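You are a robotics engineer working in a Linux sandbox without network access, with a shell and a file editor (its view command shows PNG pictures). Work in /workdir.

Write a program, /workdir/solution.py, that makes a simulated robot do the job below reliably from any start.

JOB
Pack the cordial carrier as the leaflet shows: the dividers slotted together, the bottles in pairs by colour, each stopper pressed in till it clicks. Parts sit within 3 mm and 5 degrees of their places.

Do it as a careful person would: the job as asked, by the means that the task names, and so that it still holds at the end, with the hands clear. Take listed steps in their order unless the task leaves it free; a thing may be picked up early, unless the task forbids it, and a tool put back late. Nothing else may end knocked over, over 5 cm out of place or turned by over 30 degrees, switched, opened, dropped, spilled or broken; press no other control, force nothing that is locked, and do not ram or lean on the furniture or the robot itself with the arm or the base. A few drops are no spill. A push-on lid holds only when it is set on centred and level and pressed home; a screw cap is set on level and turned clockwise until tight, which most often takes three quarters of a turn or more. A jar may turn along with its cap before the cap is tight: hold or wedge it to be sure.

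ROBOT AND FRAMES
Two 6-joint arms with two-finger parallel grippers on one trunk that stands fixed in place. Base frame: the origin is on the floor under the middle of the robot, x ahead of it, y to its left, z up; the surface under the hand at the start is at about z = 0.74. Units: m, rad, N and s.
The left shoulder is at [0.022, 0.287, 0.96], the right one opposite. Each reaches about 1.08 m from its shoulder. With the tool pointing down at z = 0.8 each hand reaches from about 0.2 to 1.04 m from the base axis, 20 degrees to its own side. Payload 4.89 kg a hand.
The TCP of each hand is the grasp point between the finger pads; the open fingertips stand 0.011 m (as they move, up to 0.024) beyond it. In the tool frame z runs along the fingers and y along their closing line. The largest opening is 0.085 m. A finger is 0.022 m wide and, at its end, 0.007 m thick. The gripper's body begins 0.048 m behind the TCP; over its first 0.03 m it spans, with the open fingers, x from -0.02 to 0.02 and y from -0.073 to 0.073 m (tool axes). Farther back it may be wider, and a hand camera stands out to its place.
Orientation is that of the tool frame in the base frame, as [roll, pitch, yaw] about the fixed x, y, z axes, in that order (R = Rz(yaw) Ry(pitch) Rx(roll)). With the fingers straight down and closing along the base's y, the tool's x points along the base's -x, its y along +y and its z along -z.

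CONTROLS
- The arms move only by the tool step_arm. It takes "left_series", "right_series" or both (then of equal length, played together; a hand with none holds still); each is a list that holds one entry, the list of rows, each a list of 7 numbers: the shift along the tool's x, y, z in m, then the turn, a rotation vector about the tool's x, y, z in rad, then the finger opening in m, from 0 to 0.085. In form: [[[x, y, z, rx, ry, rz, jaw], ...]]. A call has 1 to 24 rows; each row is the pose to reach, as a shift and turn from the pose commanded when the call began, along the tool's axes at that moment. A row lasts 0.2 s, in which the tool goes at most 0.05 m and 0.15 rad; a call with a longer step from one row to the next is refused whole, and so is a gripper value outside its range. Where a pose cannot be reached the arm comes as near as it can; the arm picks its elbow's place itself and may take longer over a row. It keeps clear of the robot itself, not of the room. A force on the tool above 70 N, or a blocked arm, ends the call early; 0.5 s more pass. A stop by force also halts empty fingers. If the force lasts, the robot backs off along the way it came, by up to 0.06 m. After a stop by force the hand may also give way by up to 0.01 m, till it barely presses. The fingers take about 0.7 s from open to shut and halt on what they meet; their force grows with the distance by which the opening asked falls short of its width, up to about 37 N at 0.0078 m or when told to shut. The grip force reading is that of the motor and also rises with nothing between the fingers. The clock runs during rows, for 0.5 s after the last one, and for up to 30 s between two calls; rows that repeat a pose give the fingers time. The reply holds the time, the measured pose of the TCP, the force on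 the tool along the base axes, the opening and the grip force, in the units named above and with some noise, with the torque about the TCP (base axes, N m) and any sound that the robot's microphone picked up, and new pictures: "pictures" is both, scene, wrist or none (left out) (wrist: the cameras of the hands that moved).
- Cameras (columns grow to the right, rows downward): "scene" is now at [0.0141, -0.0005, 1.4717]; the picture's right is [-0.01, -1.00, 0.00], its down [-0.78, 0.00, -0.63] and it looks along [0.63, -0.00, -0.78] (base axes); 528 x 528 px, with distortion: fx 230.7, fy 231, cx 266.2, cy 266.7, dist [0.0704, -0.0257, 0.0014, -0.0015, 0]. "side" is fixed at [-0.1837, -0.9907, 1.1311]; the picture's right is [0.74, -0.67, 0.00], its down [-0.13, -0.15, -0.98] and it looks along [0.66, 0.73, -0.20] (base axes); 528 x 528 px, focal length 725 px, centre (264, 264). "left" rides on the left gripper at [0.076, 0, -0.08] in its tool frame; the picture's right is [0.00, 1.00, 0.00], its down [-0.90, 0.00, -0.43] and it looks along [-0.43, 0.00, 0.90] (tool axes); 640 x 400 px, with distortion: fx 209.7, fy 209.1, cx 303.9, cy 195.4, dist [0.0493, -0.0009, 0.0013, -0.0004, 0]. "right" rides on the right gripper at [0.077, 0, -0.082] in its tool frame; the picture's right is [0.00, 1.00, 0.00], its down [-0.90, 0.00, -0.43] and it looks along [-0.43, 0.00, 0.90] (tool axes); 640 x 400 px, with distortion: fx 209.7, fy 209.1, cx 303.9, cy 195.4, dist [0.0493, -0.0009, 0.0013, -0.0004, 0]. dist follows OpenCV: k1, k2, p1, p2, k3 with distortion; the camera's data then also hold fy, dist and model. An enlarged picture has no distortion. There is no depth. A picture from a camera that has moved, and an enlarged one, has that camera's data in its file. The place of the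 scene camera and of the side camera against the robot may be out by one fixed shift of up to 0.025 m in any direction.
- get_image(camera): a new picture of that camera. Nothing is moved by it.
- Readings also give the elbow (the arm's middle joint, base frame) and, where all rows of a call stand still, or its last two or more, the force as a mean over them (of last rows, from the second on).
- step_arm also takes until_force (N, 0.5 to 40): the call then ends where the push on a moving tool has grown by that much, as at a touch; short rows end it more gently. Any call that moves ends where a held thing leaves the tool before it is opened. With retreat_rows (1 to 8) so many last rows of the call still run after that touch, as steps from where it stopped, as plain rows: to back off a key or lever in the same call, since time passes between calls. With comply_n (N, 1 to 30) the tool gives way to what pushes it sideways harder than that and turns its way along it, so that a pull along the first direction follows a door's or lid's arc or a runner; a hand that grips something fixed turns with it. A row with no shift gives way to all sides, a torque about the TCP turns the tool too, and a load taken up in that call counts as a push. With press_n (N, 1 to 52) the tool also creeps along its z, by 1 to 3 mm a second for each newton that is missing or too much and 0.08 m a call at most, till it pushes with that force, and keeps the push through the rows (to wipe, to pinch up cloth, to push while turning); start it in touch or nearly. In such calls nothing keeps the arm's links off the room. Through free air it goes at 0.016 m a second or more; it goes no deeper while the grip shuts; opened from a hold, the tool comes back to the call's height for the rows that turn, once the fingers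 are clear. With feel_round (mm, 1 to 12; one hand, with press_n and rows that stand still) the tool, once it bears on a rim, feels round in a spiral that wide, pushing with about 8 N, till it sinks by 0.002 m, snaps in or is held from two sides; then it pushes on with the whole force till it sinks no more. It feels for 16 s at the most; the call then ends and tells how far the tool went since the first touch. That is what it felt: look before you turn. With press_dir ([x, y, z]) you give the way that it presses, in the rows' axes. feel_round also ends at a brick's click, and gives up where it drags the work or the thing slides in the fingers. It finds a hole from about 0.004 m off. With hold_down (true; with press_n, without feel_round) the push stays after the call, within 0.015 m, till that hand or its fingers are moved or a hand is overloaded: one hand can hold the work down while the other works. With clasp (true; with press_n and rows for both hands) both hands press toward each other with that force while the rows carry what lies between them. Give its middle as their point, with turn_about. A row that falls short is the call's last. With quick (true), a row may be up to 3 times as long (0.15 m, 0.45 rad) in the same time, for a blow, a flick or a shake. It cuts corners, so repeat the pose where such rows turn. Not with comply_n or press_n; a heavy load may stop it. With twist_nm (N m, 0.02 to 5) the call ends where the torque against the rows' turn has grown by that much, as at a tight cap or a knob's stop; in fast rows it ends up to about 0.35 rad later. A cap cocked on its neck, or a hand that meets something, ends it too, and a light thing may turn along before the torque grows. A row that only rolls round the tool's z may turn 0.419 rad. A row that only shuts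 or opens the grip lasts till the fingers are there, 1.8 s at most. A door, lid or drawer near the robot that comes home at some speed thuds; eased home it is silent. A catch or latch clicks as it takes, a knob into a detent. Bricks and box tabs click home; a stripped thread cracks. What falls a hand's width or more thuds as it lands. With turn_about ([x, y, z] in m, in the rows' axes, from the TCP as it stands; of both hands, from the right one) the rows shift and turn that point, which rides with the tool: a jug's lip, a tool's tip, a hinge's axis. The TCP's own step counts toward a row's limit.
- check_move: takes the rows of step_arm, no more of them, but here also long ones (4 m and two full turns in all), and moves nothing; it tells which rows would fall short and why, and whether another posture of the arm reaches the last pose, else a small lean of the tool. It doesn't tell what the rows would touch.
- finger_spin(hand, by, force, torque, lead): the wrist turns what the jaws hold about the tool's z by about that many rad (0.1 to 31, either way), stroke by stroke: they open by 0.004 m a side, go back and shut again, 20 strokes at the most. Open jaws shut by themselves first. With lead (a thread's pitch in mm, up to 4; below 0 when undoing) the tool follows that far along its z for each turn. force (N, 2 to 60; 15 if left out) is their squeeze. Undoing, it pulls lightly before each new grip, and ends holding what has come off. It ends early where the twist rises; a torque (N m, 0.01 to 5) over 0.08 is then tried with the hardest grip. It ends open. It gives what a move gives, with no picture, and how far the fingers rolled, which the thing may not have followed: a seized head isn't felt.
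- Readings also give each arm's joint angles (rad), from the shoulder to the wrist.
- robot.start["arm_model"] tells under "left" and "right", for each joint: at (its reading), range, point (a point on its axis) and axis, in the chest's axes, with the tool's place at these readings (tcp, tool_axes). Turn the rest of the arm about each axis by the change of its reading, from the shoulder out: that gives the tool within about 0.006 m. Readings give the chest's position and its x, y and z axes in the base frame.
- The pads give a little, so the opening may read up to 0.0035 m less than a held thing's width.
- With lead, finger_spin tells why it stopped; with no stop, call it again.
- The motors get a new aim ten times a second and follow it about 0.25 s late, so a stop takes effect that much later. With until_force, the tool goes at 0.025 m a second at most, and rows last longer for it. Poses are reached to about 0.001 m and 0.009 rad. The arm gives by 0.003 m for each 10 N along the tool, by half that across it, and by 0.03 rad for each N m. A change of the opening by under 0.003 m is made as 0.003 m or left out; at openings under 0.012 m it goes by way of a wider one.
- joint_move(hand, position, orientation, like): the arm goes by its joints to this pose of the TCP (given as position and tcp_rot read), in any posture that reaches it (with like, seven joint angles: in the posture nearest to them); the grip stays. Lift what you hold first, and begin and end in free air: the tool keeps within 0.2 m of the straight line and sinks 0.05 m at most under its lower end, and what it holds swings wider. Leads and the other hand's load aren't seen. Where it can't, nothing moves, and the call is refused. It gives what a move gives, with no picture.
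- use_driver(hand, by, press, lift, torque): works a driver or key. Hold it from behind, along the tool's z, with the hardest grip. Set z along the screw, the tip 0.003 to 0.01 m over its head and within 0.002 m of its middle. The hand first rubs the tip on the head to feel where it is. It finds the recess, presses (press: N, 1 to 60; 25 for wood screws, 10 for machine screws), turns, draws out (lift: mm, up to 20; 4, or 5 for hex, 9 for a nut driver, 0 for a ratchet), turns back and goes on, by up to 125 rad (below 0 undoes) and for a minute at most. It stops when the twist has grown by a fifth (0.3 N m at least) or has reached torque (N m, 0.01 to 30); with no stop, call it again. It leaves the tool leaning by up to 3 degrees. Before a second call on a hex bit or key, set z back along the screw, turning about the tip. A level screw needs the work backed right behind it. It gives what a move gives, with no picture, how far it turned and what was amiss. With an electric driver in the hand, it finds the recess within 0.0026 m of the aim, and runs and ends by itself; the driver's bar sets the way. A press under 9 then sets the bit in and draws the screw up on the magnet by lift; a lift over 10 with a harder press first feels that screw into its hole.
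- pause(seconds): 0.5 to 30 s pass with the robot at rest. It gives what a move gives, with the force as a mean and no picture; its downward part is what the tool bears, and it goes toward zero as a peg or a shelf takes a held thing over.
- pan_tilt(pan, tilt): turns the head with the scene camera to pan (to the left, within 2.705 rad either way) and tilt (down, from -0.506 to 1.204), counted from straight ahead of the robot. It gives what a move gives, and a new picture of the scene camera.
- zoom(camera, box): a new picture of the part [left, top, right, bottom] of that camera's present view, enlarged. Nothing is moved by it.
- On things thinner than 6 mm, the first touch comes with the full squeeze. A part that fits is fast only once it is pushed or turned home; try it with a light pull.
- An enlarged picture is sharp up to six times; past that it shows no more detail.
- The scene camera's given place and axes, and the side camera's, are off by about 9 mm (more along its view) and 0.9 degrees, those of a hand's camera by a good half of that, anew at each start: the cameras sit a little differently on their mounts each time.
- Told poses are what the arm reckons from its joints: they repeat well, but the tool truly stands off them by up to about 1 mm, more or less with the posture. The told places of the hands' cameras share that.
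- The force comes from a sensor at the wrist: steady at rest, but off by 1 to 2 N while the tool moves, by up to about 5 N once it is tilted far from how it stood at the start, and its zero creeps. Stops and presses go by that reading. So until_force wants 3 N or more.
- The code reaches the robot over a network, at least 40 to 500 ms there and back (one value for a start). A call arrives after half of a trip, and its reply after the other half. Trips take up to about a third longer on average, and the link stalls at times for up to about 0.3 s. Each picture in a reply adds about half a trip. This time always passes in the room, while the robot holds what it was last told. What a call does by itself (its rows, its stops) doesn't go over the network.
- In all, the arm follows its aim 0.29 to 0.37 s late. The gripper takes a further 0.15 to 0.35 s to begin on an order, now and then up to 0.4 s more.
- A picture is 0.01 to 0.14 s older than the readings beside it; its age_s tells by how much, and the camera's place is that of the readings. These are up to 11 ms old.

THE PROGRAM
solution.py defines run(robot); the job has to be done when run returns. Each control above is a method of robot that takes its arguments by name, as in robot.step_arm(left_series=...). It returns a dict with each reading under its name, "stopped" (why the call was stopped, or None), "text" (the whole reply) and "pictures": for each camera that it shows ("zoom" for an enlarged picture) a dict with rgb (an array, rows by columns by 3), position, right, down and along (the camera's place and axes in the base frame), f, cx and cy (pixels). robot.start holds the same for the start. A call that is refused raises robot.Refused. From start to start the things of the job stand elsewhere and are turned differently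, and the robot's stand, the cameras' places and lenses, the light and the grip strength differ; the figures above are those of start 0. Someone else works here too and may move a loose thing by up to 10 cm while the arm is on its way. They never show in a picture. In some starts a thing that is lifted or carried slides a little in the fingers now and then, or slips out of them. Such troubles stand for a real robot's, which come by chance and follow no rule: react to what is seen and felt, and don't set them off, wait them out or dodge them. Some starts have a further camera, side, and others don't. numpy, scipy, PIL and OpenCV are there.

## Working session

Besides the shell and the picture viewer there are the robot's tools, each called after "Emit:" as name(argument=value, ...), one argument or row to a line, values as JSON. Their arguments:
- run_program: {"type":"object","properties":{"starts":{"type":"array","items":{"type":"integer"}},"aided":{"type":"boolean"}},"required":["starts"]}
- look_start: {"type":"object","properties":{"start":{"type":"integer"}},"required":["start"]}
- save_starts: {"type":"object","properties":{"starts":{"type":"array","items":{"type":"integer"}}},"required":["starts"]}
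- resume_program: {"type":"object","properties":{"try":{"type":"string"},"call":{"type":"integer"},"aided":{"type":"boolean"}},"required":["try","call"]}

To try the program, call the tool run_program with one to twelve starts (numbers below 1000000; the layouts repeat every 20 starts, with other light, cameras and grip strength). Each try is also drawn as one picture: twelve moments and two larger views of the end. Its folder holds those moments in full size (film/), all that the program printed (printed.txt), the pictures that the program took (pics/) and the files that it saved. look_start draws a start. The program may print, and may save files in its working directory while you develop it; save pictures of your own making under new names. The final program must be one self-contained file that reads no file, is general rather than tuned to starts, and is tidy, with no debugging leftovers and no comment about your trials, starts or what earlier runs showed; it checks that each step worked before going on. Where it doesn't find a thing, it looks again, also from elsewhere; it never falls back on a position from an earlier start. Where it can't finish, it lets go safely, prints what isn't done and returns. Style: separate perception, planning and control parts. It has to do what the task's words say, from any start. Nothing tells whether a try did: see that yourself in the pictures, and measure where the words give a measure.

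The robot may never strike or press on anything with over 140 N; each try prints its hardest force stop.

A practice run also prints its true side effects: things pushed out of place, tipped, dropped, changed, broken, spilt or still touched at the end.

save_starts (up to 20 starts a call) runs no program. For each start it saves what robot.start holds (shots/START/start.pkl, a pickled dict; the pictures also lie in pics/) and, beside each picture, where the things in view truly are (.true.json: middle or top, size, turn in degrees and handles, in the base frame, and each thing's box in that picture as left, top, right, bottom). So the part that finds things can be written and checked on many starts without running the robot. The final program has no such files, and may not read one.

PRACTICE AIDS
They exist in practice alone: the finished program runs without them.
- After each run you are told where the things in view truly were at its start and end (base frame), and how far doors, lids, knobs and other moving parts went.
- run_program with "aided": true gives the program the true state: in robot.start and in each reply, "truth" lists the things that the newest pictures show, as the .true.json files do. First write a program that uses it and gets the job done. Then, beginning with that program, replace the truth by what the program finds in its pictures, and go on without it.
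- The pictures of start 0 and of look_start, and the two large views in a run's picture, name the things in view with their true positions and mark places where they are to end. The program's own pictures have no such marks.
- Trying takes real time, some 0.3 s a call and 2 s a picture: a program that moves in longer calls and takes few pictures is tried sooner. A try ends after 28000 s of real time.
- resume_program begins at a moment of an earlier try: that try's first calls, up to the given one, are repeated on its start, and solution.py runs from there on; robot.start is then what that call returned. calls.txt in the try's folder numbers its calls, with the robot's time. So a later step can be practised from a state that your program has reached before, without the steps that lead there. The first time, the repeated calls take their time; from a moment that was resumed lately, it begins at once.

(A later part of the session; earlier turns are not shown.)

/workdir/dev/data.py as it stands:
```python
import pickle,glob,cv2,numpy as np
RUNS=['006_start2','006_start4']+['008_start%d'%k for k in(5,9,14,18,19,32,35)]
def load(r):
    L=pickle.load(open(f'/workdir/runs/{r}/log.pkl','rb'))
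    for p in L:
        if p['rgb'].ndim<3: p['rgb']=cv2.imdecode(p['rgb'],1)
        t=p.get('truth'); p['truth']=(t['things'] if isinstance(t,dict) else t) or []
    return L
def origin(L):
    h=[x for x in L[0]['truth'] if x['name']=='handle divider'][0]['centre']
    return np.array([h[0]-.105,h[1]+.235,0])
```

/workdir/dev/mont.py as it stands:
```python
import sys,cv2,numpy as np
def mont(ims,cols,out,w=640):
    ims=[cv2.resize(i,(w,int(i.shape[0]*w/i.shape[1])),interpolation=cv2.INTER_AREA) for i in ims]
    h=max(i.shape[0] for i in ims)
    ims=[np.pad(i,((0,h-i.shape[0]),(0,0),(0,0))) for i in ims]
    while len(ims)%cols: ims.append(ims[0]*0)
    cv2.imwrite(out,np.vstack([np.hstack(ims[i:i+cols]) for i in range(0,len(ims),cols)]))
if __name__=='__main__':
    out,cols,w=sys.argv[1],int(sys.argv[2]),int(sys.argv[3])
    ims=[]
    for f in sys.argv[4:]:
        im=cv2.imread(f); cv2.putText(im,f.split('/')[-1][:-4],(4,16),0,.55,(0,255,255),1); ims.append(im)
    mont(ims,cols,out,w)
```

View /workdir/pics/a.png

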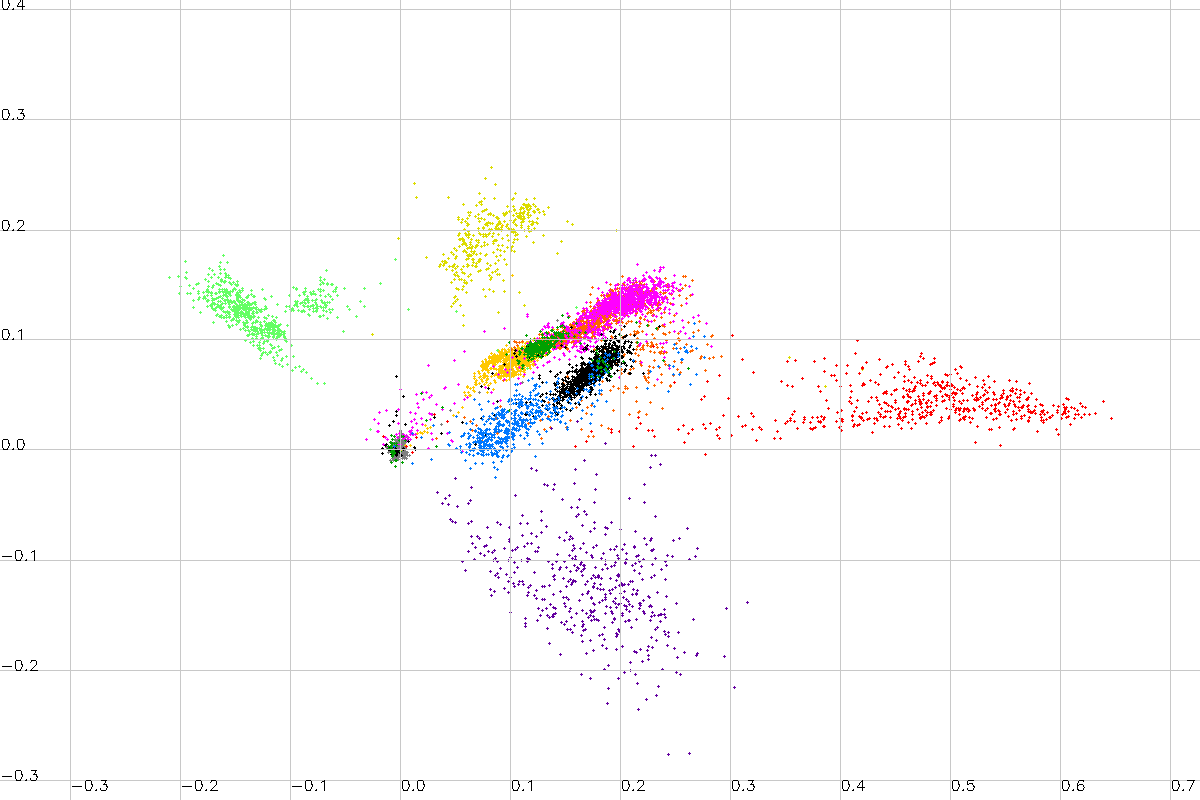

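```bash
mkdir -p /workdir/src && cd /workdir && cat > src/a_geometry.py <<'E'
"""Packs the cordial carrier as its leaflet shows.

Two short dividers and the handle are slotted in, then the bottles in pairs by
colour, then each stopper is pressed in till it clicks.

The file has these parts: geometry, models of the things, perception, planning,
control, and the job that ties them together. Poses are 4x4 matrices in the base
frame, in metres; the sizes of things are written in millimetres.
"""
import itertools
from dataclasses import dataclass, field, replace

import cv2
import numpy as np
from scipy.ndimage import maximum_filter, maximum_filter1d
from scipy.spatial import ConvexHull
from scipy.spatial.transform import Rotation

MM = 1e-3
DEG = np.pi / 180


# ------------------------------------------------------------------ geometry

def frame(position=(0, 0, 0), yaw=0.0, pitch=0.0, roll=0.0):
    """The pose with this position and the turn Rz(yaw) Ry(pitch) Rx(roll); takes arrays too."""
    position = np.asarray(position, float)
    pose = np.zeros(np.broadcast(position[..., 0], yaw, pitch, roll).shape + (4, 4))
    cy, sy, cp, sp, cr, sr = (f(a) for a in (yaw, pitch, roll) for f in (np.cos, np.sin))
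    rows = ((cy * cp, cy * sp * sr - sy * cr, cy * sp * cr + sy * sr),
            (sy * cp, sy * sp * sr + cy * cr, sy * sp * cr - cy * sr),
            (-sp, cp * sr, cp * cr))
    for i, j in itertools.product(range(3), repeat=2):
        pose[..., i, j] = rows[i][j]
    pose[..., :3, 3] = position
    pose[..., 3, 3] = 1
    return pose


def angles(pose):
    """Yaw, pitch and roll of a pose, as frame() takes them."""
    return np.stack([np.arctan2(pose[..., 1, 0], pose[..., 0, 0]),
                     np.arcsin(np.clip(-pose[..., 2, 0], -1, 1)),
                     np.arctan2(pose[..., 2, 1], pose[..., 2, 2])], -1)


def twist(shift, turn):
    """The pose with this shift and this rotation vector."""
    pose = frame(shift)
    pose[:3, :3] = Rotation.from_rotvec(turn).as_matrix()
    return pose


def shifted(pose, by):
    moved = pose.copy()
    moved[..., :3, 3] += by
    return moved


def raised(pose, by):
    return shifted(pose, (0, 0, by))


def inverse(pose):
    return np.linalg.inv(pose)


def transform(pose, points):
    """Points given in the frame of a pose, or of each of many, in the outer frame."""
    points = np.asarray(points, float)
    origin = pose[..., :3, 3] if points.ndim == 1 else pose[..., None, :3, 3]
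    return points @ np.swapaxes(pose[..., :3, :3], -1, -2) + origin


def length(vectors):
    return np.linalg.norm(vectors, axis=-1)


def unit(vectors):
    return vectors / np.maximum(length(vectors)[..., None], 1e-12)


def wrap(angle):
    return (angle + np.pi) % (2 * np.pi) - np.pi


def tilt(pose):
    """The angle between a pose's z axis and the vertical."""
    return np.arccos(np.clip(pose[..., 2, 2], -1, 1))


def grid(*axes):
    """Every combination of the given values, one to a row."""
    return np.array(list(itertools.product(*axes)), float)


class Solid:
    """A convex body, given by its corners in millimetres."""

    def __init__(self, corners):
        self.corners = np.asarray(corners, float) * MM
        self.planes = np.unique(ConvexHull(self.corners).equations.round(6), axis=0)
        self.middle = (self.corners.min(0) + self.corners.max(0)) / 2
        self.radius = length(self.corners - self.middle).max()

    def distance(self, points):
        """How far points are outside the body at least; below zero inside it."""
        return (points @ self.planes[:, :3].T + self.planes[:, 3]).max(-1)

    def blocks(self, eye, points):
        """Whether the body stands between the eye and each of the points."""
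        start = self.planes[:, :3] @ eye + self.planes[:, 3]
        slope = (points - eye) @ self.planes[:, :3].T
        cross = -start / np.where(slope == 0, 1e-12, slope)
        enter = np.where(slope < 0, cross, 0).max(-1)
        leave = np.where(slope >= 0, cross, 1).min(-1)
        return (np.minimum(leave, 1) - enter) * length(points - eye) > 0.3 * MM


def box(xs, ys, zs):
    return Solid(grid(xs, ys, zs))


def plate(*profile):
    """A 6 mm board in the x-z plane, symmetric about z; the profile lists (half width, height)."""
    return Solid([(side * x, y, z) for x, z in profile for side in (-1, 1) for y in (-3, 3)])


def lathe(*profile, sides=32):
    """A body of revolution about z; the profile lists (radius, height)."""
    around = np.arange(sides) * 2 * np.pi / sides
    return Solid([(r * np.cos(a), r * np.sin(a), z) for r, z in profile for a in around])

E
cat > src/b_models.py <<'E'

# -------------------------------------------------------------------- models

def band(value, low, high, soft):
    """One between low and high, fading to zero outside them."""
    return np.clip(np.minimum(value - low, high - value) / (2 * soft) + 0.5, 0, 1)


@dataclass(frozen=True)
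class Colour:
    """A range of hue (degrees) and chroma, in a picture balanced so that the mat is grey."""
    hue: tuple
    chroma: tuple

    def __call__(self, rgb):
        total = rgb.sum(-1) + 30
        warm = (rgb[..., 0] - rgb[..., 1]) / total
        sallow = (rgb[..., 1] - rgb[..., 2]) / total
        return (band(np.arctan2(sallow, warm) / DEG, *self.hue, 3)
                * band(np.hypot(warm, sallow), *self.chroma, 0.015))


GREY = Colour((-360, 360), (-1, 0.06))
WOOD = Colour((12, 54), (0.07, 0.36))
TAN = Colour((28, 56), (0.07, 0.36))
BROWN = Colour((-14, 28), (0.05, 0.3))
GREEN = Colour((102, 175), (0.06, 1))
YELLOW = Colour((53, 98), (0.09, 1))
RED = Colour((-10, 17), (0.28, 1))
PURPLE = Colour((-85, -12), (0.06, 1))


@dataclass(eq=False)
class Kind:
    """A sort of thing. Its frame has the origin at the foot and z up when the thing is packed."""
    name: str
    looks: tuple            # (solid, colour) pairs whose outlines show in a picture
    bulk: tuple             # solids that take up room
    rests: tuple = (0,)     # tilts in degrees at which it comes to rest
    round: bool = False

    def __post_init__(self):
        self.corners = np.vstack([solid.corners for solid in self.bulk])
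        self.middle = self.looks[0][0].middle
        self.radius = length(self.corners - self.middle).max()
        self.height = self.corners[:, 2].max()


def bottle(name, colour):
    body = lathe((21, 3), (21, 68), (8.7, 89))
    neck = lathe((8.7, 86), (8.7, 95))
    bulk = (lathe((23, 0), (23, 70), (11, 90), sides=12), lathe((12, 90), (12, 118), sides=12))
    return Kind(name, ((body, colour), (neck, colour)), bulk, (0, 90), True)


MAT_SLAB = box((-150, 150), (-400, 400), (-11, 0))
MAT = Kind("mat", ((box((-150, 150), (-400, 400), (-0.1, 0)), GREY),), (MAT_SLAB,))

CARRIER = Kind("carrier", ((box((-62, 62), (-90, 90), (0, 70)), WOOD),),
               (box((-62, -53), (-90, 90), (0, 70)), box((53, 62), (-90, 90), (0, 70)),
                box((-62, 62), (-90, -81), (0, 70)), box((-62, 62), (81, 90), (0, 70)),
                box((-62, 62), (-90, 90), (0, 8))))

SHORT_BOARD = plate((53, 0), (56, 10), (56, 62))
SHORT = Kind("short divider", ((SHORT_BOARD, WOOD),), (SHORT_BOARD,))

HANDLE_BOARDS = (plate((81, 0), (84, 10), (84, 62), (58, 92)), plate((58, 92), (53, 126), (44, 134)))
HANDLE = Kind("handle divider", tuple((board, GREEN) for board in HANDLE_BOARDS), HANDLE_BOARDS)

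ELDERFLOWER = bottle("yellow bottle", YELLOW)
ROSEHIP = bottle("red bottle", RED)
SLOE = bottle("purple bottle", PURPLE)

STOPPER = Kind("stopper",
               ((lathe((12.5, 13.5), (12.5, 26), (11, 27.5)), BROWN),
                (lathe((6.5, 0), (7.5, 3), (7.5, 13.5)), TAN)),
               (lathe((12.5, 13.5), (12.5, 27.5), sides=16), lathe((6.5, 0), (7.5, 13.5), sides=16)),
               (0, 67, 90, 180), True)


@dataclass(eq=False)
class Thing:
    kind: Kind
    pose: np.ndarray
    score: float = 1.0      # how well the pictures bear it out, from 0 to 1

    @property
    def middle(self):
        return transform(self.pose, self.kind.middle)

    @property
    def solids(self):
        return [(solid, self.pose) for solid in self.kind.bulk]


# The hand's frame is the tool's turned over: z runs from the TCP up to the wrist,
# y along the closing line, and the camera rides on the -x side.
TOOL_FROM_HAND = np.diag([-1.0, 1.0, -1.0, 1.0])


def fingertip(width):
    """How far the fingertips stand beyond the TCP at an opening."""
    return np.sqrt(0.0575 ** 2 - (width / 2 - 0.0055) ** 2) - 0.033


def finger_solids(width):
    """The fingers and their links, in the hand's frame and a little oversize."""
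    face, tip = width / 2 / MM - 0.5, -fingertip(width) / MM - 1.5
    solids = []
    for side in (-1, 1):
        pad = [(x, side * y, z) for x in (-12.5, 12.5)
               for y, z in ((face, tip), (face + 10, tip), (face + 20, tip + 22),
                            (face + 20, tip + 45), (face, tip + 45))]
        link = [(x, side * y, z) for x in (-20, 20)
                for y, z in ((face + 4, tip + 36), (face + 22, tip + 30), (75, 60), (75, 90), (0, 90), (0, 46))]
        solids += [Solid(pad), Solid(link)]
    return solids

E
cat > src/c_perception.py <<'E'

# ---------------------------------------------------------------- perception

@dataclass
class Camera:
    """What has been learnt about a camera: where it truly sits, and its colour cast."""
    mount: np.ndarray = field(default_factory=lambda: np.eye(4))
    grey: np.ndarray = field(default_factory=lambda: np.array([0.97, 1.03, 1.0], np.float32))


class View:
    """One picture, freed of distortion, with the place from which it was taken."""

    def __init__(self, picture, camera, fingers=()):
        self.camera, self.fingers = camera, list(fingers)
        self.focal = picture["f"]
        self.centre = np.array([picture["cx"], picture["cy"]]) - 0.5
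        self.rgb = np.ascontiguousarray(picture["rgb"], np.uint8)
        if picture.get("dist") is not None:
            ideal = np.array([[self.focal, 0, self.centre[0]], [0, self.focal, self.centre[1]], [0, 0, 1]])
            lens = ideal.copy()
            lens[1, 1] = picture.get("fy", self.focal)
            self.rgb = cv2.undistort(self.rgb, lens, np.asarray(picture["dist"], float), None, ideal)
        self.told = told_pose(picture)
        self.blurred = {}

    @property
    def pose(self):
        return self.told @ self.camera.mount

    @property
    def eye(self):
        return self.pose[:3, 3]

    def local(self, points):
        pose = self.pose
        return (points - pose[:3, 3]) @ pose[:3, :3]

    def project(self, points):
        local = self.local(points)
        return local[..., :2] / np.maximum(local[..., 2:], 0.01) * self.focal + self.centre

    def pixel(self, point):
        """The size of a pixel at a point."""
        return max(self.local(point)[2], 0.01) / self.focal

    def sees(self, points, solids=()):
        """Whether points lie in the picture with neither the fingers nor the solids before them."""
        pixels = self.project(points)
        seen = ((pixels > 2) & (pixels < np.array(self.rgb.shape[1::-1]) - 3)).all(-1)
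        for solid, pose in [*self.fingers, *solids]:
            back = inverse(pose)
            seen &= ~solid.blocks(transform(back, self.eye), transform(back, points))
        return seen

    def sample(self, pixels, spacing):
        """The balanced colours at a 2-D array of pixels that lie about this many pixels apart."""
        blur = max(1, round(0.6 * spacing))
        if blur not in self.blurred:
            self.blurred[blur] = cv2.GaussianBlur(self.rgb.astype(np.float32), (0, 0), blur)
        colours = cv2.remap(self.blurred[blur], pixels.astype(np.float32), None, cv2.INTER_LINEAR,
                            borderMode=cv2.BORDER_REPLICATE)
        return colours / self.camera.grey


def told_pose(picture):
    """The pose of the camera as a picture's data give it."""
    left, _, right = np.linalg.svd(np.array([picture["right"], picture["down"], picture["along"]]).T)
    pose = frame(picture["position"])
    pose[:3, :3] = left @ right
    return pose


class Chart:
    """A level patch of the room on which views are laid out as if seen from above."""

    def __init__(self, centre, reach, cell):
        self.centre, self.cell = np.asarray(centre, float), cell
        self.half = np.ceil(np.broadcast_to(reach, 2) / cell).astype(int)
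        self.shape = tuple(2 * self.half[::-1] + 1)
        x, y = np.meshgrid(*(np.arange(-n, n + 1) * cell for n in self.half))
        self.points = self.centre + np.dstack([x, y, np.zeros_like(x)])

    def colours(self, view):
        return view.sample(view.project(self.points), self.cell / view.pixel(self.centre))

    def seen(self, view):
        """One where the view shows the patch, zero outside it and behind the fingers."""
        shown = np.zeros(view.rgb.shape[:2], np.float32)
        shown[2:-2, 2:-2] = 1
        for solid, pose in view.fingers:
            outline = cv2.convexHull(view.project(transform(pose, solid.corners)).astype(np.int32))
            cv2.fillConvexPoly(shown, outline, 0)
        return cv2.remap(shown, view.project(self.points).astype(np.float32), None, cv2.INTER_NEAREST)

    def draw(self, view, solids):
        """Numbers each cell by the solid that covers it in the view, from one; zero for none."""
        eye = view.eye
        labels = np.zeros(self.shape, np.uint8)
        depths = [length(transform(pose, solid.middle) - eye) for solid, pose in solids]
        for index in np.argsort(depths)[::-1]:
            solid, pose = solids[index]
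            rays = transform(pose, solid.corners) - eye
            cast = eye + rays * (self.centre[2] - eye[2]) / np.minimum(rays[:, 2:], -0.01)
            cells = ((cast - self.centre)[:, :2] / self.cell + self.half) * 16
            cv2.fillConvexPoly(labels, cv2.convexHull(cells.astype(np.int32)), int(index) + 1, shift=4)
        return labels


def match(kind, poses, views, reach):
    """Slides each pose sideways, by up to reach, to where the colours suit it best.

    Returns things scored by how much of their outline is filled with their
    colour, less how much of that colour lies around it.
    """
    centre = np.mean([transform(pose, kind.middle) for pose in poses], 0)
    cell = np.clip(kind.radius / 30, 1 * MM, 6 * MM)
    slide = int(np.ceil(reach / cell))
    stencil = Chart(centre, 1.6 * kind.radius + 6 * cell, cell)
    chart = Chart(centre, (stencil.half + slide - 0.5) * cell, cell)
    rim = cv2.getStructuringElement(cv2.MORPH_ELLIPSE, (9, 9))
    sums = np.zeros((len(poses), 4, 2 * slide + 1, 2 * slide + 1), np.float32)
    for view in views:
        rgb, seen = chart.colours(view), chart.seen(view)
        evidence = [(colour(rgb) * seen).astype(np.float32) for _, colour in kind.looks]
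        for index, pose in enumerate(poses):
            labels = stencil.draw(view, [(solid, pose) for solid, _ in kind.looks])
            inside = (labels > 0).astype(np.float32)
            around = cv2.dilate(inside, rim) - inside
            for number, shows in enumerate(evidence, 1):
                sums[index, 0] += cv2.matchTemplate(shows, (labels == number).astype(np.float32), cv2.TM_CCORR)
            sums[index, 1] += cv2.matchTemplate(0.8 * seen + 0.2, inside, cv2.TM_CCORR)
            sums[index, 2] += cv2.matchTemplate(evidence[0], around, cv2.TM_CCORR)
            sums[index, 3] += cv2.matchTemplate(seen, around, cv2.TM_CCORR)
    scores = sums[:, 0] / (sums[:, 1] + 1) - sums[:, 2] / (sums[:, 3] + 1)
    found = []
    for pose, score in zip(poses, scores):
        row, column = np.unravel_index(score.argmax(), score.shape)
        found.append(Thing(kind, shifted(pose, np.array([column - slide, row - slide, 0]) * cell), score.max()))
    return sorted(found, key=lambda thing: -thing.score)


def outline(view, solid, pose):
    """Points spread along a solid's outline in a view, and the outward direction at each."""
    corners = transform(pose, solid.corners)
    pixels = view.project(corners)
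    order = cv2.convexHull(pixels.astype(np.float32), returnPoints=False).ravel()
    after = np.roll(order, -1)
    sides = pixels[after] - pixels[order]
    ends = np.cumsum(length(sides))
    count = int(np.clip(ends[-1] / 5, 24, 120))
    along = (np.arange(count) + 0.5) / count * ends[-1]
    side = np.searchsorted(ends, along)
    share = 1 - (ends[side] - along) / length(sides[side])
    points = corners[order[side]] + share[:, None] * (corners[after[side]] - corners[order[side]])
    return points, unit(sides[side][:, ::-1] * (1, -1))


@dataclass
class Edges:
    """Outline points of a model, with the edges that a picture shows across each of them."""
    points: np.ndarray      # in the base frame
    normals: np.ndarray     # change of a point's offset as it moves, in the base frame
    by_mount: np.ndarray    # change of its offset as the camera shifts and turns on its mount
    grain: np.ndarray       # how exactly an offset can be read
    offsets: np.ndarray     # how far out each edge lies
    strengths: np.ndarray   # how clear each edge is, with the model's colour inside it
    weights: np.ndarray     # the same, lessened where that colour goes on outside


def find_edges(view, solid, colour, pose, reach, hiding):
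    points, outward = outline(view, solid, pose)
    seen = view.sees(points, hiding)
    if not seen.any():
        return None
    points, outward = points[seen], outward[seen]
    local = view.local(points)
    pixel = local[:, 2] / view.focal
    step = max(1.0, reach / np.median(pixel) / 14)
    across = np.arange(-18, 19) * step
    rays = view.project(points)[:, None] + across[:, None] * outward[:, None]
    beside = 1.5 * step * outward[:, None, ::-1] * (1, -1)
    rgb = sum(view.sample(rays + k * beside, step) for k in (-1, 0, 1)) / 3
    shows = colour(rgb)
    change = length(np.gradient(np.sqrt(rgb + 10), axis=1))
    before, here, behind = change[:, 3:-5], change[:, 4:-4], change[:, 5:-3]
    peaks = here >= maximum_filter1d(change, 5, axis=1)[:, 4:-4]
    exact = np.clip((behind - before) / np.maximum(2 * (2 * here - before - behind), 1e-6), -0.5, 0.5)
    strengths = peaks * here ** 2 / (here ** 2 + 0.2 ** 2) * np.maximum(shows[:, 2:-6], shows[:, :-8])
    weights = strengths * (1 - 0.8 * np.minimum(shows[:, 6:-2], shows[:, 8:]))
    normals = np.c_[outward, -(outward * local[:, :2]).sum(1) / local[:, 2]]
    return Edges(points, normals @ view.pose[:3, :3].T, -np.c_[normals, np.cross(local, normals)],
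                 np.maximum(0.8 * pixel, 0.2 * MM), (across[4:-4] + exact * step) * pixel[:, None],
                 strengths, weights)


def gather_edges(kind, pose, views, reach, hiding):
    found = []
    for view, (solid, colour) in itertools.product(views, kind.looks):
        own = [(other, pose) for other, _ in kind.looks if other is not solid]
        found.append(find_edges(view, solid, colour, pose, reach, own + list(hiding)))
    found = [vars(edges).values() for edges in found if edges]
    return Edges(*map(np.concatenate, zip(*found))) if found else None


def freedom(shift, turn):
    """How far a pose may be off: millimetres along, and degrees about, each of three axes."""
    return np.r_[np.broadcast_to(shift, 3) * MM, np.broadcast_to(turn, 3) * DEG]


FIXED = freedom(0, 0)


def refine(thing, views, free, reach, hiding=(), axes=np.eye(3), mount_free=FIXED):
    """Fits a thing's outline to the edges that lie within reach of it in the views.

    free is the freedom of its pose along the given axes. With mount_free the
    camera that took the views is moved on its mount as well. The score of the
    result is the share of its outline that has an edge on it.
    """
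    kind, camera = thing.kind, views[0].camera
    pivot, mount, pose = thing.middle, camera.mount, thing.pose
    scale, state = np.r_[free, mount_free], np.zeros(12)
    for reach in np.geomspace(reach, min(reach, 1.2 * MM), 2 + int(reach > 2.5 * MM) + int(reach > 6 * MM)):
        edges = gather_edges(kind, pose, views, reach, hiding)
        if edges is None:
            return Thing(kind, pose, 0.0)
        levers = np.cross(edges.points - transform(pose, kind.middle), edges.normals)
        slopes = np.c_[edges.normals @ axes, levers @ axes, edges.by_mount] * scale
        step = np.zeros(12)
        for width in np.geomspace(reach / 2, reach / 6, 8):
            width = np.maximum(width, edges.grain)[:, None]
            nearness = np.exp(-0.5 * ((edges.offsets - (slopes @ step)[:, None]) / width) ** 2)
            share = edges.weights * nearness
            share /= (share.sum(1, keepdims=True) + 0.15) * np.minimum(width, 3 * edges.grain[:, None]) ** 2 * 6
            step = np.linalg.solve(slopes.T @ (slopes * share.sum(1)[:, None]) + np.eye(12),
                                   slopes.T @ (share * edges.offsets).sum(1) - state)
        state += step
        shift, turn, mount_shift, mount_turn = (state * scale).reshape(4, 3)
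        pose = twist(pivot + axes @ shift, axes @ turn) @ shifted(thing.pose, -pivot)
        camera.mount = mount @ twist(mount_shift, mount_turn)
    misses = np.abs(edges.offsets - (slopes @ step)[:, None])
    near = misses < np.maximum(2 * edges.grain, 0.6 * MM)[:, None]
    return Thing(kind, pose, np.minimum(2 * (edges.strengths * near).max(1), 1).sum() / (len(near) + 5))


def spots(colour, views, chart, size, known=()):
    """Places on a chart, best first, where the views agree on a patch of a colour of about this size."""
    shown, seen = np.zeros(chart.shape), np.full(chart.shape, 0.01)
    for view in views:
        visible = chart.seen(view)
        shown += colour(chart.colours(view)) * visible * (chart.draw(view, known) == 0)
        seen += visible
    share = shown / seen
    inner = cv2.GaussianBlur(share, (0, 0), size / 4 / chart.cell)
    contrast = inner - cv2.GaussianBlur(share, (0, 0), size / chart.cell)
    peaks = (contrast == maximum_filter(contrast, 2 * int(size / 2 / chart.cell) + 1)) & (contrast > 0.12)
    return chart.points[peaks][np.argsort(-contrast[peaks])]

E
cat > dev/lib.py <<'E'
import sys,glob; sys.path.insert(0,'/workdir/dev')
from data import *
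SRC='\n'.join(open(f).read() for f in sorted(glob.glob('/workdir/src/*.py')))
open('/workdir/dev/whole.py','w').write(SRC)
from whole import *
from mont import mont
import time
np.set_printoptions(suppress=True,precision=2,linewidth=200)
def hand_of(p): q=p['pose']; return frame(q[:3],*q[3:])
def mkview(p,cams):
    H=hand_of(p); return View(p,cams[p['hand']],[(s,H) for s in finger_solids(p['width'])])
def overlay(v,things,crop=None):
    im=v.rgb[...,::-1].copy()
    for t,col in zip(things,[(0,255,0),(255,255,0),(255,0,255)]*20):
        for s,c in t.kind.looks:
            pts,n=outline(v,s,t.pose); ok=v.sees(pts,[(o,t.pose) for o,_ in t.kind.looks if o is not s])
            for u in v.project(pts[ok]): cv2.circle(im,(int(round(u[0]*16)),int(round(u[1]*16))),14,col,-1,cv2.LINE_AA,4)
    return im
KINDS={'short':SHORT,'handle':HANDLE,'elder':ELDERFLOWER,'rose':ROSEHIP,'sloe':SLOE,'cork':STOPPER,'bottle carrier':CARRIER}
def kind_of(x):
    for k,v in KINDS.items():
        if x['name'].startswith(k): return v
def centre(t): return transform(t.pose,[0,0,t.kind.height/2])
def true_thing(x):
    k=kind_of(x); yaw=x['yaw']*DEG+(np.pi/2 if k is CARRIER else 0)
    return Thing(k,frame(np.array(x['centre'])-[0,0,k.height/2],yaw))
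def nearest_truth(T,t):
    c=[x for x in T if kind_of(x) is t.kind]
    return min(c,key=lambda x:length(np.array(x['centre'])-centre(t))) if c else None
E
cat > dev/t1.py <<'E'
from lib import *
import pickle
OUT={}
for r in RUNS:
    L=load(r); o=origin(L); cams={h:Camera() for h in('left','right')}
    for h in cams:
        t0=time.time()
        w=[mkview(p,cams) for p in L if p['tag']=='wide' and p['hand']==h]
        m=match(MAT,[frame([.7,0,.751],a*DEG) for a in range(-20,21,5)],w,.25)[0]
        m2=refine(m,w,freedom((20,20,0),(0,0,5)),15*MM)
        pts=transform(m2.pose,grid(np.linspace(-.14,.14,30),np.linspace(-.38,.38,60),[0]))
        rgb=w[0].sample(w[0].project(pts)[None],1)[0]; rgb=rgb[(GREY(rgb)>.5)&w[0].sees(pts)]; g=np.median(rgb/rgb.mean(1,keepdims=True),0); cams[h].grey=(cams[h].grey*g).astype(np.float32)
        c=match(CARRIER,[m2.pose@frame(yaw=a*DEG) for a in range(-40,41,8)],w,.15)[0]
        c2=refine(c,w,freedom((10,10,0),(0,0,5)),8*MM)
        vs=[mkview(p,cams) for p in L if p['tag']=='cal' and p['hand']==h]
        c3=refine(c2,vs,freedom((10,10,2),(0,0,2)),15*MM,mount_free=freedom(6,1))
        c3=refine(c3,vs,freedom((10,10,2),(0,0,2)),3*MM,mount_free=freedom(6,1))
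        f=lambda t:(t.pose[:3,3]-o-[0,0,.751])*1000
        print(r[4:],h[0],'mat %.2f %.2f'%(m.score,m2.score),f(m2)[:2],'car %.2f %.2f'%(c.score,c2.score),f(c2)[:2],'cal %.2f'%c3.score,f(c3),angles(c3.pose)[:1]/DEG,cams[h].mount[:3,3]*1000,'%.1fs'%(time.time()-t0))
    OUT[r]={h:(c.mount,c.grey) for h,c in cams.items()}
pickle.dump(OUT,open('/workdir/dev/cams.pkl','wb'))
E
cd dev && python t1.py
```

```text
start2 l mat 0.60 0.71 [21.07  0.44] car 0.93 0.93 [ 0.43 -0.92] cal 0.99 [-0.09 -1.13 -0.03] [-0.36] [-0.67  1.13 -0.79] 0.2s
start2 r mat 0.60 0.60 [25.5   9.95] car 0.96 0.90 [ 4.03 -0.45] cal 0.99 [0.91 0.81 0.61] [-0.54] [ 5.49 -0.32 -6.83] 0.2s
start4 l mat 0.61 0.62 [23.83 -3.22] car 0.97 0.93 [ 2.26 -3.27] cal 0.99 [ 0.52 -0.65  0.44] [0.15] [-0.26  2.38 -1.85] 0.2s
start4 r mat 0.59 0.52 [20.75 -5.5 ] car 0.94 0.91 [-1.41 -9.34] cal 0.97 [-0.33 -0.8  -0.74] [0.] [ 5.18  1.74 -6.24] 0.2s
start5 l mat 0.59 0.69 [21.26  6.69] car 0.96 0.92 [0.59 0.58] cal 0.99 [0.46 0.1  0.07] [0.55] [-0.76  1.27 -4.09] 0.2s
start5 r mat 0.58 0.52 [19.42  9.29] car 0.95 0.92 [-3.76  1.4 ] cal 0.99 [ 0.52 -2.09 -0.22] [0.27] [-4.51  7.18 -5.32] 0.2s
start9 l mat 0.62 0.82 [19.96 -6.85] car 0.93 0.93 [-0.44 -0.61] cal 0.98 [-0.36  0.75  0.54] [0.56] [-4.09 -0.07  0.36] 0.2s
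start9 r mat 0.63 0.79 [20.08  0.82] car 0.95 0.93 [-0.59  0.45] cal 0.98 [ 0.97 -0.99  0.02] [0.25] [-1.64  2.06  0.31] 0.2s
start14 l mat 0.57 0.82 [26.51  4.17] car 0.92 0.92 [8.12 2.88] cal 0.99 [-0.17 -0.24  0.59] [0.21] [-1.5  -1.43  0.64] 0.2s
start14 r mat 0.60 0.71 [18.51 -7.01] car 0.86 0.74 [1.12 1.35] cal 0.98 [ 0.76  0.34 -0.36] [0.65] [ 3.17 -0.83  8.93] 0.2s
start18 l mat 0.57 0.69 [13.37 -1.51] car 0.87 0.62 [-6.24 -8.84] cal 0.98 [0.4  1.17 0.3 ] [0.02] [6.41 2.22 8.83] 0.2s
start18 r mat 0.67 0.87 [20.18  6.91] car 0.91 0.94 [-1.06  4.73] cal 0.97 [-0.11 -1.05 -1.32] [-0.75] [-2.73  3.7   4.16] 0.2s
start19 l mat 0.58 0.46 [ 17.24 -11.93] car 0.87 0.86 [ 2.22 -4.67] cal 0.99 [ 0.4  -0.77  0.24] [-0.09] [-2.   -2.75 12.24] 0.2s
start19 r mat 0.65 0.83 [18.94 -7.42] car 0.94 0.91 [ 0.89 -3.84] cal 0.99 [-0.24  0.06 -1.63] [0.5] [ 1.56 -2.9   4.48] 0.2s
start32 l mat 0.62 0.46 [ 32.57 -10.39] car 0.89 0.45 [4.66 4.78] cal 0.99 [ 0.64  0.25 -0.33] [-1.2] [  2.02   0.16 -15.29] 0.2s
start32 r mat 0.64 0.72 [17.11  9.75] car 0.86 0.94 [-4.44  5.24] cal 0.98 [-0.6  -0.65 -0.62] [-0.8] [-2.47  4.1   7.34] 0.2s
start35 l mat 0.61 0.84 [22.05 -3.19] car 0.90 0.93 [ 1.24 -1.73] cal 0.99 [ 0.09 -1.38 -0.13] [-0.04] [-1.13 -1.05 -0.52] 0.2s
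start35 r mat 0.63 0.56 [21.28 11.54] car 0.86 0.57 [ 1.34 -0.13] cal 0.98 [-0.34  0.45 -1.79] [-0.49] [ 0.52 -4.28  9.45] 0.2s
```

```bash
cd /workdir/dev && sed -i "s/vs=\[mkview(p,cams) for p in L if p\['tag'\]=='cal' and p\['hand'\]==h\]/vs=[mkview(p,cams) for p in L if p['tag'] in('cal','survey','wide') and p['hand']==h]/; s/'mat %.2f %.2f'%(m.score,m2.score),f(m2)\[:2\],'car %.2f %.2f'%(c.score,c2.score),f(c2)\[:2\],//" t1.py && python t1.py && python - <<'E'
from lib import *
for r in RUNS[:4]:
    L=load(r); print([x for x in L[0]['truth'] if 'carrier' in x['name']][:1], origin(L))
E
```

```text
start2 l cal 0.99 [-0.08 -1.12 -0.19] [-0.06] [-1.32  1.61 -0.53] 0.2s
start2 r cal 0.98 [0.91 0.82 0.6 ] [-0.06] [ 4.92 -0.31 -6.82] 0.2s
start4 l cal 0.99 [ 0.52 -0.63  0.43] [-0.06] [-0.49  2.42 -1.81] 0.2s
start4 r cal 0.96 [-0.33 -0.81 -0.81] [-0.08] [ 5.55  2.2  -6.07] 0.2s
start5 l cal 0.97 [ 0.46  0.1  -0.05] [-0.02] [-0.14  1.66 -3.89] 0.2s
start5 r cal 0.98 [ 0.51 -2.09 -0.25] [-0.06] [-4.18  7.25 -5.27] 0.2s
start9 l cal 0.98 [-0.35  0.77  0.48] [0.01] [-4.04 -0.05  0.45] 0.2s
start9 r cal 0.98 [ 0.96 -0.99  0.06] [-0.01] [-1.42  2.    0.26] 0.2s
start14 l cal 0.95 [-0.15 -0.22  0.27] [0.05] [-1.86 -0.94  1.04] 0.2s
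start14 r cal 0.97 [ 0.79  0.38 -0.75] [-0.16] [ 3.51 -0.06  9.42] 0.2s
start18 l cal 0.98 [0.4  1.18 0.31] [0.17] [5.96 2.27 8.84] 0.2s
start18 r cal 0.98 [-0.1  -1.07 -1.36] [-0.11] [-2.97  3.9   4.26] 0.2s
start19 l cal 0.95 [ 0.41 -0.76  0.06] [0.1] [-2.64 -2.41 12.48] 0.2s
start19 r cal 0.95 [-0.22  0.06 -1.97] [-0.19] [ 2.95 -2.25  4.93] 0.2s
start32 l cal 0.98 [ 0.66  0.22 -0.49] [0.1] [  0.61   0.59 -15.06] 0.2s
start32 r cal 0.97 [-0.57 -0.64 -0.72] [-0.1] [-3.34  4.62  7.55] 0.2s
start35 l cal 0.99 [ 0.08 -1.35 -0.07] [-0.08] [-1.7  -1.14 -0.56] 0.2s
start35 r cal 0.98 [-0.32  0.43 -1.96] [-0.19] [ 0.53 -3.88  9.7 ] 0.2s
[{'name': 'bottle carrier', 'centre': [0.72, -0.045, 0.786], 'size': [0.18, 0.124, 0.07], 'yaw': -90.0, 'tilt': 0, 'foot_top_z': [0.751, 0.821]}] [ 0.72 -0.05  0.  ]
[{'name': 'bottle carrier', 'centre': [0.62, -0.095, 0.786], 'size': [0.18, 0.124, 0.07], 'yaw': -90.0, 'tilt': 0, 'foot_top_z': [0.751, 0.821]}] [ 0.62 -0.1   0.  ]
[{'name': 'bottle carrier', 'centre': [0.72, 0.005, 0.786], 'size': [0.18, 0.124, 0.07], 'yaw': -90.0, 'tilt': 0, 'foot_top_z': [0.751, 0.821]}] [0.72 0.   0.  ]
[{'name': 'bottle carrier', 'centre': [0.77, 0.055, 0.786], 'size': [0.18, 0.124, 0.07], 'yaw': -90.0, 'tilt': 0, 'foot_top_z': [0.751, 0.821]}] [0.77 0.05 0.  ]
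```

```bash
cd /workdir && cat >> src/c_perception.py <<'E'

def resting_poses(kind, spot, levels):
    """The ways in which a thing may rest on each level with its middle over a spot."""
    poses = []
    for level, rest in itertools.product(levels, kind.rests):
        if kind.round:
            headings = (0,) if rest % 180 == 0 else range(0, 360, 20)
        else:
            headings = range(0, 180, 6)
        for heading in headings:
            pose = frame(yaw=heading * DEG, pitch=rest * DEG)
            offset = spot - transform(pose, kind.middle)
            offset[2] = level - transform(pose, kind.corners)[:, 2].min()
            poses.append(shifted(pose, offset))
    return poses


def recognise(kind, spot, levels, views, reach, hiding=()):
    """The thing of this kind near a spot that the views bear out best, scored by colour and outline."""
    views = [view for view in views if view.sees(spot[None])[0]]
    best = Thing(kind, frame(spot), 0.0)
    if views:
        guesses = match(kind, resting_poses(kind, spot, levels), views, reach)
        rivals = []
        for guess in guesses:
            alike = [abs(guess.pose[:3, 2] @ rival.pose[:3, 2] - 1) < 0.07 for rival in rivals]
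            if len(rivals) < 6 and guess.score > max(0.25, guesses[0].score - 0.25) and not any(alike):
                rivals.append(guess)
        for guess in rivals:
            thing = refine(guess, views, freedom((5, 5, 2), (4, 4, 10)), 5 * MM, hiding)
            thing.score *= max(0.0, match(kind, [thing.pose], views, 0)[0].score)
            best = max(best, thing, key=lambda thing: thing.score)
    return best

E
cat > dev/t2.py <<'E'
from lib import *
import pickle
C=pickle.load(open('cams.pkl','rb')); ims=[]
for r in RUNS:
    L=load(r); o=origin(L); cams={h:Camera(*C[r][h]) for h in('left','right')}
    T={(x['name'],tuple(x['centre'])):x for p in L if p['tag'] in('wide','survey') for x in p['truth']}.values()
    car=Thing(CARRIER,frame(o+[0,0,.751])); known=[(CARRIER.looks[0][0],car.pose)]
    for h,kinds in(('left',(ELDERFLOWER,ROSEHIP,SLOE)),('right',(SHORT,HANDLE,STOPPER))):
        vs=[mkview(p,cams) for p in L if p['tag'] in('survey','wide') and p['hand']==h]; F=[]
        for k in kinds:
            t0=time.time()
            ch=Chart(o+[0.0,0,.751+min(k.middle[2],.04)],(.28,.56),.003)
            size={SHORT:.03,HANDLE:.08,STOPPER:.025}.get(k,.045)
            S=spots(k.looks[0][1],vs,ch,size,known); res=[]
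            for s in S:
                on=abs(s[0]-o[0]-.02)<.15 and abs(s[1]-o[1])<.4
                if k is SHORT and not on: continue
                t=recognise(k,s,[.751 if on else .74],vs,k.radius*.7); x=nearest_truth(T,t); e=(centre(t)-x['centre'])*1000
                if length(e)<12: res.append('%.2f:%s/%d'%(t.score,e.round().astype(int),tilt(t.pose)/DEG-x['tilt'])); F.append(t)
                elif t.score>.1: res.append('F%.2f'%t.score); F.append(t)
            print(r[4:],k.name[:6],len(S),'%.1fs'%(time.time()-t0),' '.join(res))
E
cd dev && python t2.py
```

```text
start2 yellow 6 1.5s 0.52:[ 0 -1  2]/0 0.47:[ 1 -1  1]/0
start2 red bo 4 0.9s 0.29:[-1 -1  0]/1 0.26:[-1  0  1]/1
start2 purple 4 0.9s 0.35:[ 0 -1  0]/0 0.28:[-1 -2 -1]/1
start2 short  46 4.5s 0.56:[1 1 1]/0 0.56:[1 1 1]/0 0.68:[1 1 1]/0 0.68:[1 1 1]/0 F0.32 0.68:[1 1 1]/0 F0.15 F0.26 F0.11 F0.14 F0.10 F0.16
start2 handle 1 0.4s 0.58:[2 1 2]/2
start2 stoppe 44 11.1s 0.61:[1 1 1]/1 0.67:[1 1 0]/0 0.73:[0 1 0]/0 F0.18 0.74:[1 1 1]/-2 F0.17 F0.11 F0.12 F0.23 F0.19 F0.15 F0.19 F0.27 F0.25 F0.20 F0.11 F0.24 F0.13 F0.22 F0.24 F0.14 F0.22 F0.19 F0.19 F0.11 F0.23 F0.20 F0.18 F0.16 F0.13 F0.11
start4 yellow 7 1.8s 0.50:[ 1 -1  2]/0 0.54:[ 2 -1  2]/0 F0.12 F0.12
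start4 red bo 5 1.0s 0.20:[0 1 2]/2 0.25:[2 0 0]/2
start4 purple 4 0.9s 0.37:[ 1 -1  0]/1 0.48:[ 1 -1  2]/1
start4 short  64 4.6s 0.55:[-1 -1  0]/0 0.54:[-1 -1  0]/0 0.66:[-1 -1  0]/0 0.66:[-1 -1  0]/0 0.66:[-1 -1  0]/0 F0.37 F0.16 F0.17 F0.28 F0.21 F0.21 F0.17 F0.14
start4 handle 1 0.4s 0.56:[ 1 -1  1]/2
start4 stoppe 27 5.9s 0.60:[-1 -1  0]/0 0.62:[-1 -1  0]/2 0.61:[-1 -1 -1]/1 0.44:[-1 -1 -2]/0 0.50:[-3 -7  1]/64 F0.15 F0.16 0.54:[ 1 -7 -2]/65 F0.16 F0.24 F0.17 F0.12 F0.16 F0.17 F0.13 F0.11 F0.22 F0.15 F0.17
start5 yellow 9 1.8s 0.57:[0 0 1]/1 0.47:[0 0 6]/1 F0.13 F0.11
start5 red bo 5 1.0s 0.37:[ 1  0 -1]/1 0.21:[-1  1  0]/2 F0.17 F0.14
start5 purple 3 0.8s 0.36:[0 0 0]/1 0.33:[ 1  1 -2]/1
start5 short  67 4.8s 0.55:[ 0 -2  0]/0 0.55:[ 0 -2  0]/0 0.66:[ 0 -2  0]/0 0.66:[ 0 -2  0]/0 0.66:[ 0 -2  0]/0 F0.11 F0.27 F0.11 F0.26 F0.12 F0.16 F0.34
start5 handle 1 0.4s 0.53:[ 1 -2  1]/2
start5 stoppe 38 8.3s 0.68:[ 0 -2 -1]/0 0.54:[ 0 -2  0]/1 F0.26 F0.27 0.59:[ 2 -9 -2]/65 0.42:[ 1 -3  2]/22 0.46:[ 2 -1  2]/18 F0.12 F0.12 F0.21 F0.11 0.42:[ 0 -2  0]/1 F0.18 F0.19 F0.18 F0.22 F0.19 F0.16 F0.16 F0.18 F0.15 F0.15 F0.15 F0.17 F0.11 F0.14 F0.20 F0.17
start9 yellow 5 1.4s 0.54:[-1  1  2]/0 0.43:[1 3 1]/3 F0.15 F0.11
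start9 red bo 4 0.8s 0.25:[-1  1  1]/2 0.45:[ 0  0 -1]/1
start9 purple 4 0.8s 0.43:[0 1 0]/1 0.35:[0 1 0]/2
start9 short  55 4.5s 0.49:[ 1 -1  1]/0 F0.18 0.59:[ 1 -1  1]/0 0.68:[ 1 -1  0]/0 0.68:[ 1 -1  0]/0 F0.14 F0.12 F0.27 F0.14 F0.24 F0.16
start9 handle 1 0.4s 0.55:[ 3 -1  1]/2
start9 stoppe 47 11.0s 0.63:[ 1 -1  0]/1 0.70:[ 1 -1  0]/0 0.70:[ 1 -1  0]/1 0.72:[ 1 -1  0]/0 0.61:[ 1 -1  1]/0 F0.15 0.57:[ 0 -1 -1]/-15 F0.18 F0.12 F0.18 F0.29 F0.11 F0.23 F0.11 F0.11 F0.34 F0.29 F0.12 F0.18 F0.18 F0.22 F0.20 F0.22 F0.11 F0.19 F0.16 F0.22 F0.24 F0.13 F0.12 F0.13
start14 yellow 5 1.3s 0.56:[-1  0  1]/0 0.52:[-1  0  0]/0 F0.15 F0.13
start14 red bo 4 0.9s 0.29:[-1 -1  2]/3 0.35:[0 1 0]/2
start14 purple 3 0.8s 0.31:[-1  0  0]/0 0.26:[-2 -1 -1]/1
start14 short  62 4.2s 0.45:[1 0 1]/0 0.54:[ 0 -1  0]/1 0.63:[1 0 0]/0 0.64:[1 0 0]/0 F0.31 F0.45 F0.22 F0.18 F0.16 F0.32 F0.16 F0.15
start14 handle 1 0.4s 0.43:[ 3  0 -1]/2
start14 stoppe 45 11.4s 0.69:[ 0  0 -2]/1 0.61:[ 0  0 -2]/0 0.59:[-3 -7 -1]/66 0.65:[-1  0 -1]/1 F0.27 F0.13 F0.25 F0.20 F0.19 F0.20 F0.15 0.56:[ 0  0 -1]/0 0.65:[-1  1  0]/1 F0.14 F0.20 F0.25 F0.20 F0.16 F0.18 F0.20 F0.11 F0.21 F0.21 F0.13 F0.18 F0.22 F0.23 F0.14 F0.19 F0.13 F0.16 F0.10 F0.25 F0.14
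start18 yellow 7 2.1s 0.64:[0 1 1]/0 F0.11 0.41:[-1  1 -1]/-1 0.42:[-1  1 -1]/-1
start18 red bo 5 1.0s 0.30:[1 2 1]/2 0.41:[ 0  1 -1]/1 F0.10
start18 purple 4 0.8s 0.41:[ 1  2 -1]/2 0.37:[ 2  2 -2]/2
start18 short  54 3.8s 0.47:[ 0 -1  0]/0 F0.19 0.60:[ 0 -1  0]/0 0.65:[ 0 -1  0]/0 0.65:[ 0 -1  0]/0 F0.12 F0.29 F0.19 F0.30 F0.17 F0.17 F0.25 F0.20
start18 handle 1 0.5s 0.53:[ 1 -1  0]/1
start18 stoppe 54 14.9s 0.66:[-1 -1 -1]/0 0.70:[-1 -1 -1]/1 0.49:[4 0 1]/68 0.39:[-1 -1  0]/0 F0.17 0.65:[-1 -1  0]/0 F0.17 0.63:[ 0 -1  1]/1 F0.21 F0.15 F0.24 F0.10 F0.10 F0.25 F0.19 F0.20 F0.13 F0.11 F0.22 F0.16 F0.31 F0.23 F0.17 F0.19 F0.11 F0.18 F0.11 F0.17 F0.11 F0.13 F0.20 F0.18 F0.31 F0.11 F0.18 F0.13 F0.10 F0.14 F0.19
start19 yellow 5 1.6s 0.43:[0 0 0]/0 0.70:[0 0 0]/1 F0.14 F0.13
start19 red bo 5 1.1s 0.40:[1 0 0]/1 0.24:[-1 -2  0]/4
start19 purple 5 1.0s 0.37:[ 2 -1  0]/2 0.35:[-1 -1  0]/1
start19 short  66 5.7s 0.48:[ 0  0 -1]/0 0.48:[0 0 0]/0 0.67:[-1  0  0]/0 0.67:[-1  0 -1]/0 F0.20 F0.30 F0.34 F0.15 F0.33 F0.31 F0.14 F0.13 F0.12 F0.18 F0.15 F0.10
start19 handle 1 0.4s 0.48:[ 1  0 -1]/2
start19 stoppe 38 10.6s 0.68:[-1  0 -1]/0 0.71:[-1  0 -2]/1 0.60:[-2  0 -2]/2 0.53:[-2  1 -1]/1 0.65:[-1  0 -2]/0 0.70:[-2  0  0]/1 F0.15 F0.22 F0.13 F0.13 F0.13 F0.11 F0.16 F0.27 F0.12 F0.15 F0.21 F0.18 F0.21 F0.13 F0.20 F0.15 F0.17 F0.10 F0.16 F0.13 F0.18 F0.16 F0.10 F0.15 F0.14
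start32 yellow 5 1.6s 0.60:[0 0 2]/0 0.52:[-1 -1  2]/0 F0.12 F0.11
start32 red bo 5 1.0s 0.26:[0 1 2]/3 0.34:[0 2 0]/2
start32 purple 5 1.2s 0.37:[1 2 1]/1 0.39:[0 1 1]/1 0.37:[0 1 1]/0
start32 short  50 4.1s 0.46:[-1  0 -1]/0 F0.21 0.63:[-1  0 -1]/0 0.66:[-1  0  0]/0 0.66:[-1  0  0]/0 F0.31 F0.11 F0.20 F0.39 F0.16 F0.23 F0.36 F0.20 F0.22 F0.10 F0.11 F0.14
start32 handle 1 0.4s 0.54:[1 0 0]/2
start32 stoppe 50 12.0s 0.61:[-2 -1 -1]/0 0.63:[-2  0  0]/0 0.63:[-1 -1 -1]/0 0.55:[-2 -1  0]/1 0.50:[4 0 1]/68 F0.23 F0.12 0.33:[ 0 -7 -1]/65 F0.30 F0.11 F0.30 F0.27 F0.13 F0.18 F0.17 F0.33 F0.24 F0.10 F0.17 F0.11 F0.19 F0.14 F0.12 F0.10 F0.22 F0.19 F0.15 F0.17 F0.21 F0.14 F0.10 F0.11 F0.11 F0.16 F0.10 F0.13
start35 yellow 5 1.5s 0.47:[ 0 -1  1]/1 0.55:[ 0 -1  0]/0 F0.12 F0.14
start35 red bo 3 0.8s 0.28:[0 0 2]/1 0.34:[ 1 -1  0]/1
start35 purple 3 0.7s 0.37:[ 1 -1  0]/1 0.43:[ 1 -1  0]/2
start35 short  53 3.9s 0.48:[ 0  1 -1]/0 0.63:[-1  1 -1]/0 F0.13 0.66:[-1  1 -1]/0 F0.15 0.66:[-1  1 -1]/0 F0.23 F0.37 F0.14 0.66:[-1  1 -1]/0 F0.14 F0.14 F0.22 F0.17
start35 handle 1 0.4s 0.50:[ 1  1 -1]/2
start35 stoppe 36 8.6s 0.62:[-2  1 -2]/1 0.67:[-1  0 -2]/0 0.54:[-4 -6 -2]/65 0.61:[-1  1 -1]/1 F0.23 0.54:[-1  1 -1]/-1 F0.18 F0.22 F0.16 0.58:[-2  1 -1]/0 F0.18 F0.23 F0.12 F0.15 F0.15 F0.11 F0.21 F0.15 F0.11 F0.27 F0.21 F0.17 F0.11 F0.12 F0.14 F0.16 F0.23
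```

```bash
cd /workdir/dev && cat > t3.py <<'E'
from lib import *
import pickle
C=pickle.load(open('cams.pkl','rb')); ims=[]
for r,idx in(('008_start5',(6,35,39,43)),('006_start4',(6,14,41,45)),('008_start18',(6,14,41,45))):
    L=load(r); cams={h:Camera(*C[r][h]) for h in('left','right')}
    for i in idx:
        p=L[i]; 
        if i==14: p=[q for q in L if q['tag']=='lying_a'][0]
        v=mkview(p,cams); th=[true_thing(x) for x in p['truth'] if 'gift' in x['name'] and x['tilt']<3]
        a=overlay(v,th); rgb=cv2.GaussianBlur(v.rgb.astype(np.float32),(0,0),1)/v.camera.grey
        m=np.dstack([PURPLE(rgb),YELLOW(rgb),np.maximum(RED(rgb),YELLOW(rgb))])*255
        v.rgb=m[...,::-1].astype(np.uint8); b=overlay(v,th)
        ims.append(np.vstack([a[:,100:540],b[:,100:540]]))
mont(ims[:8],4,'../pics/a.png',440)
E
python t3.py
```

```text
(no output)
```

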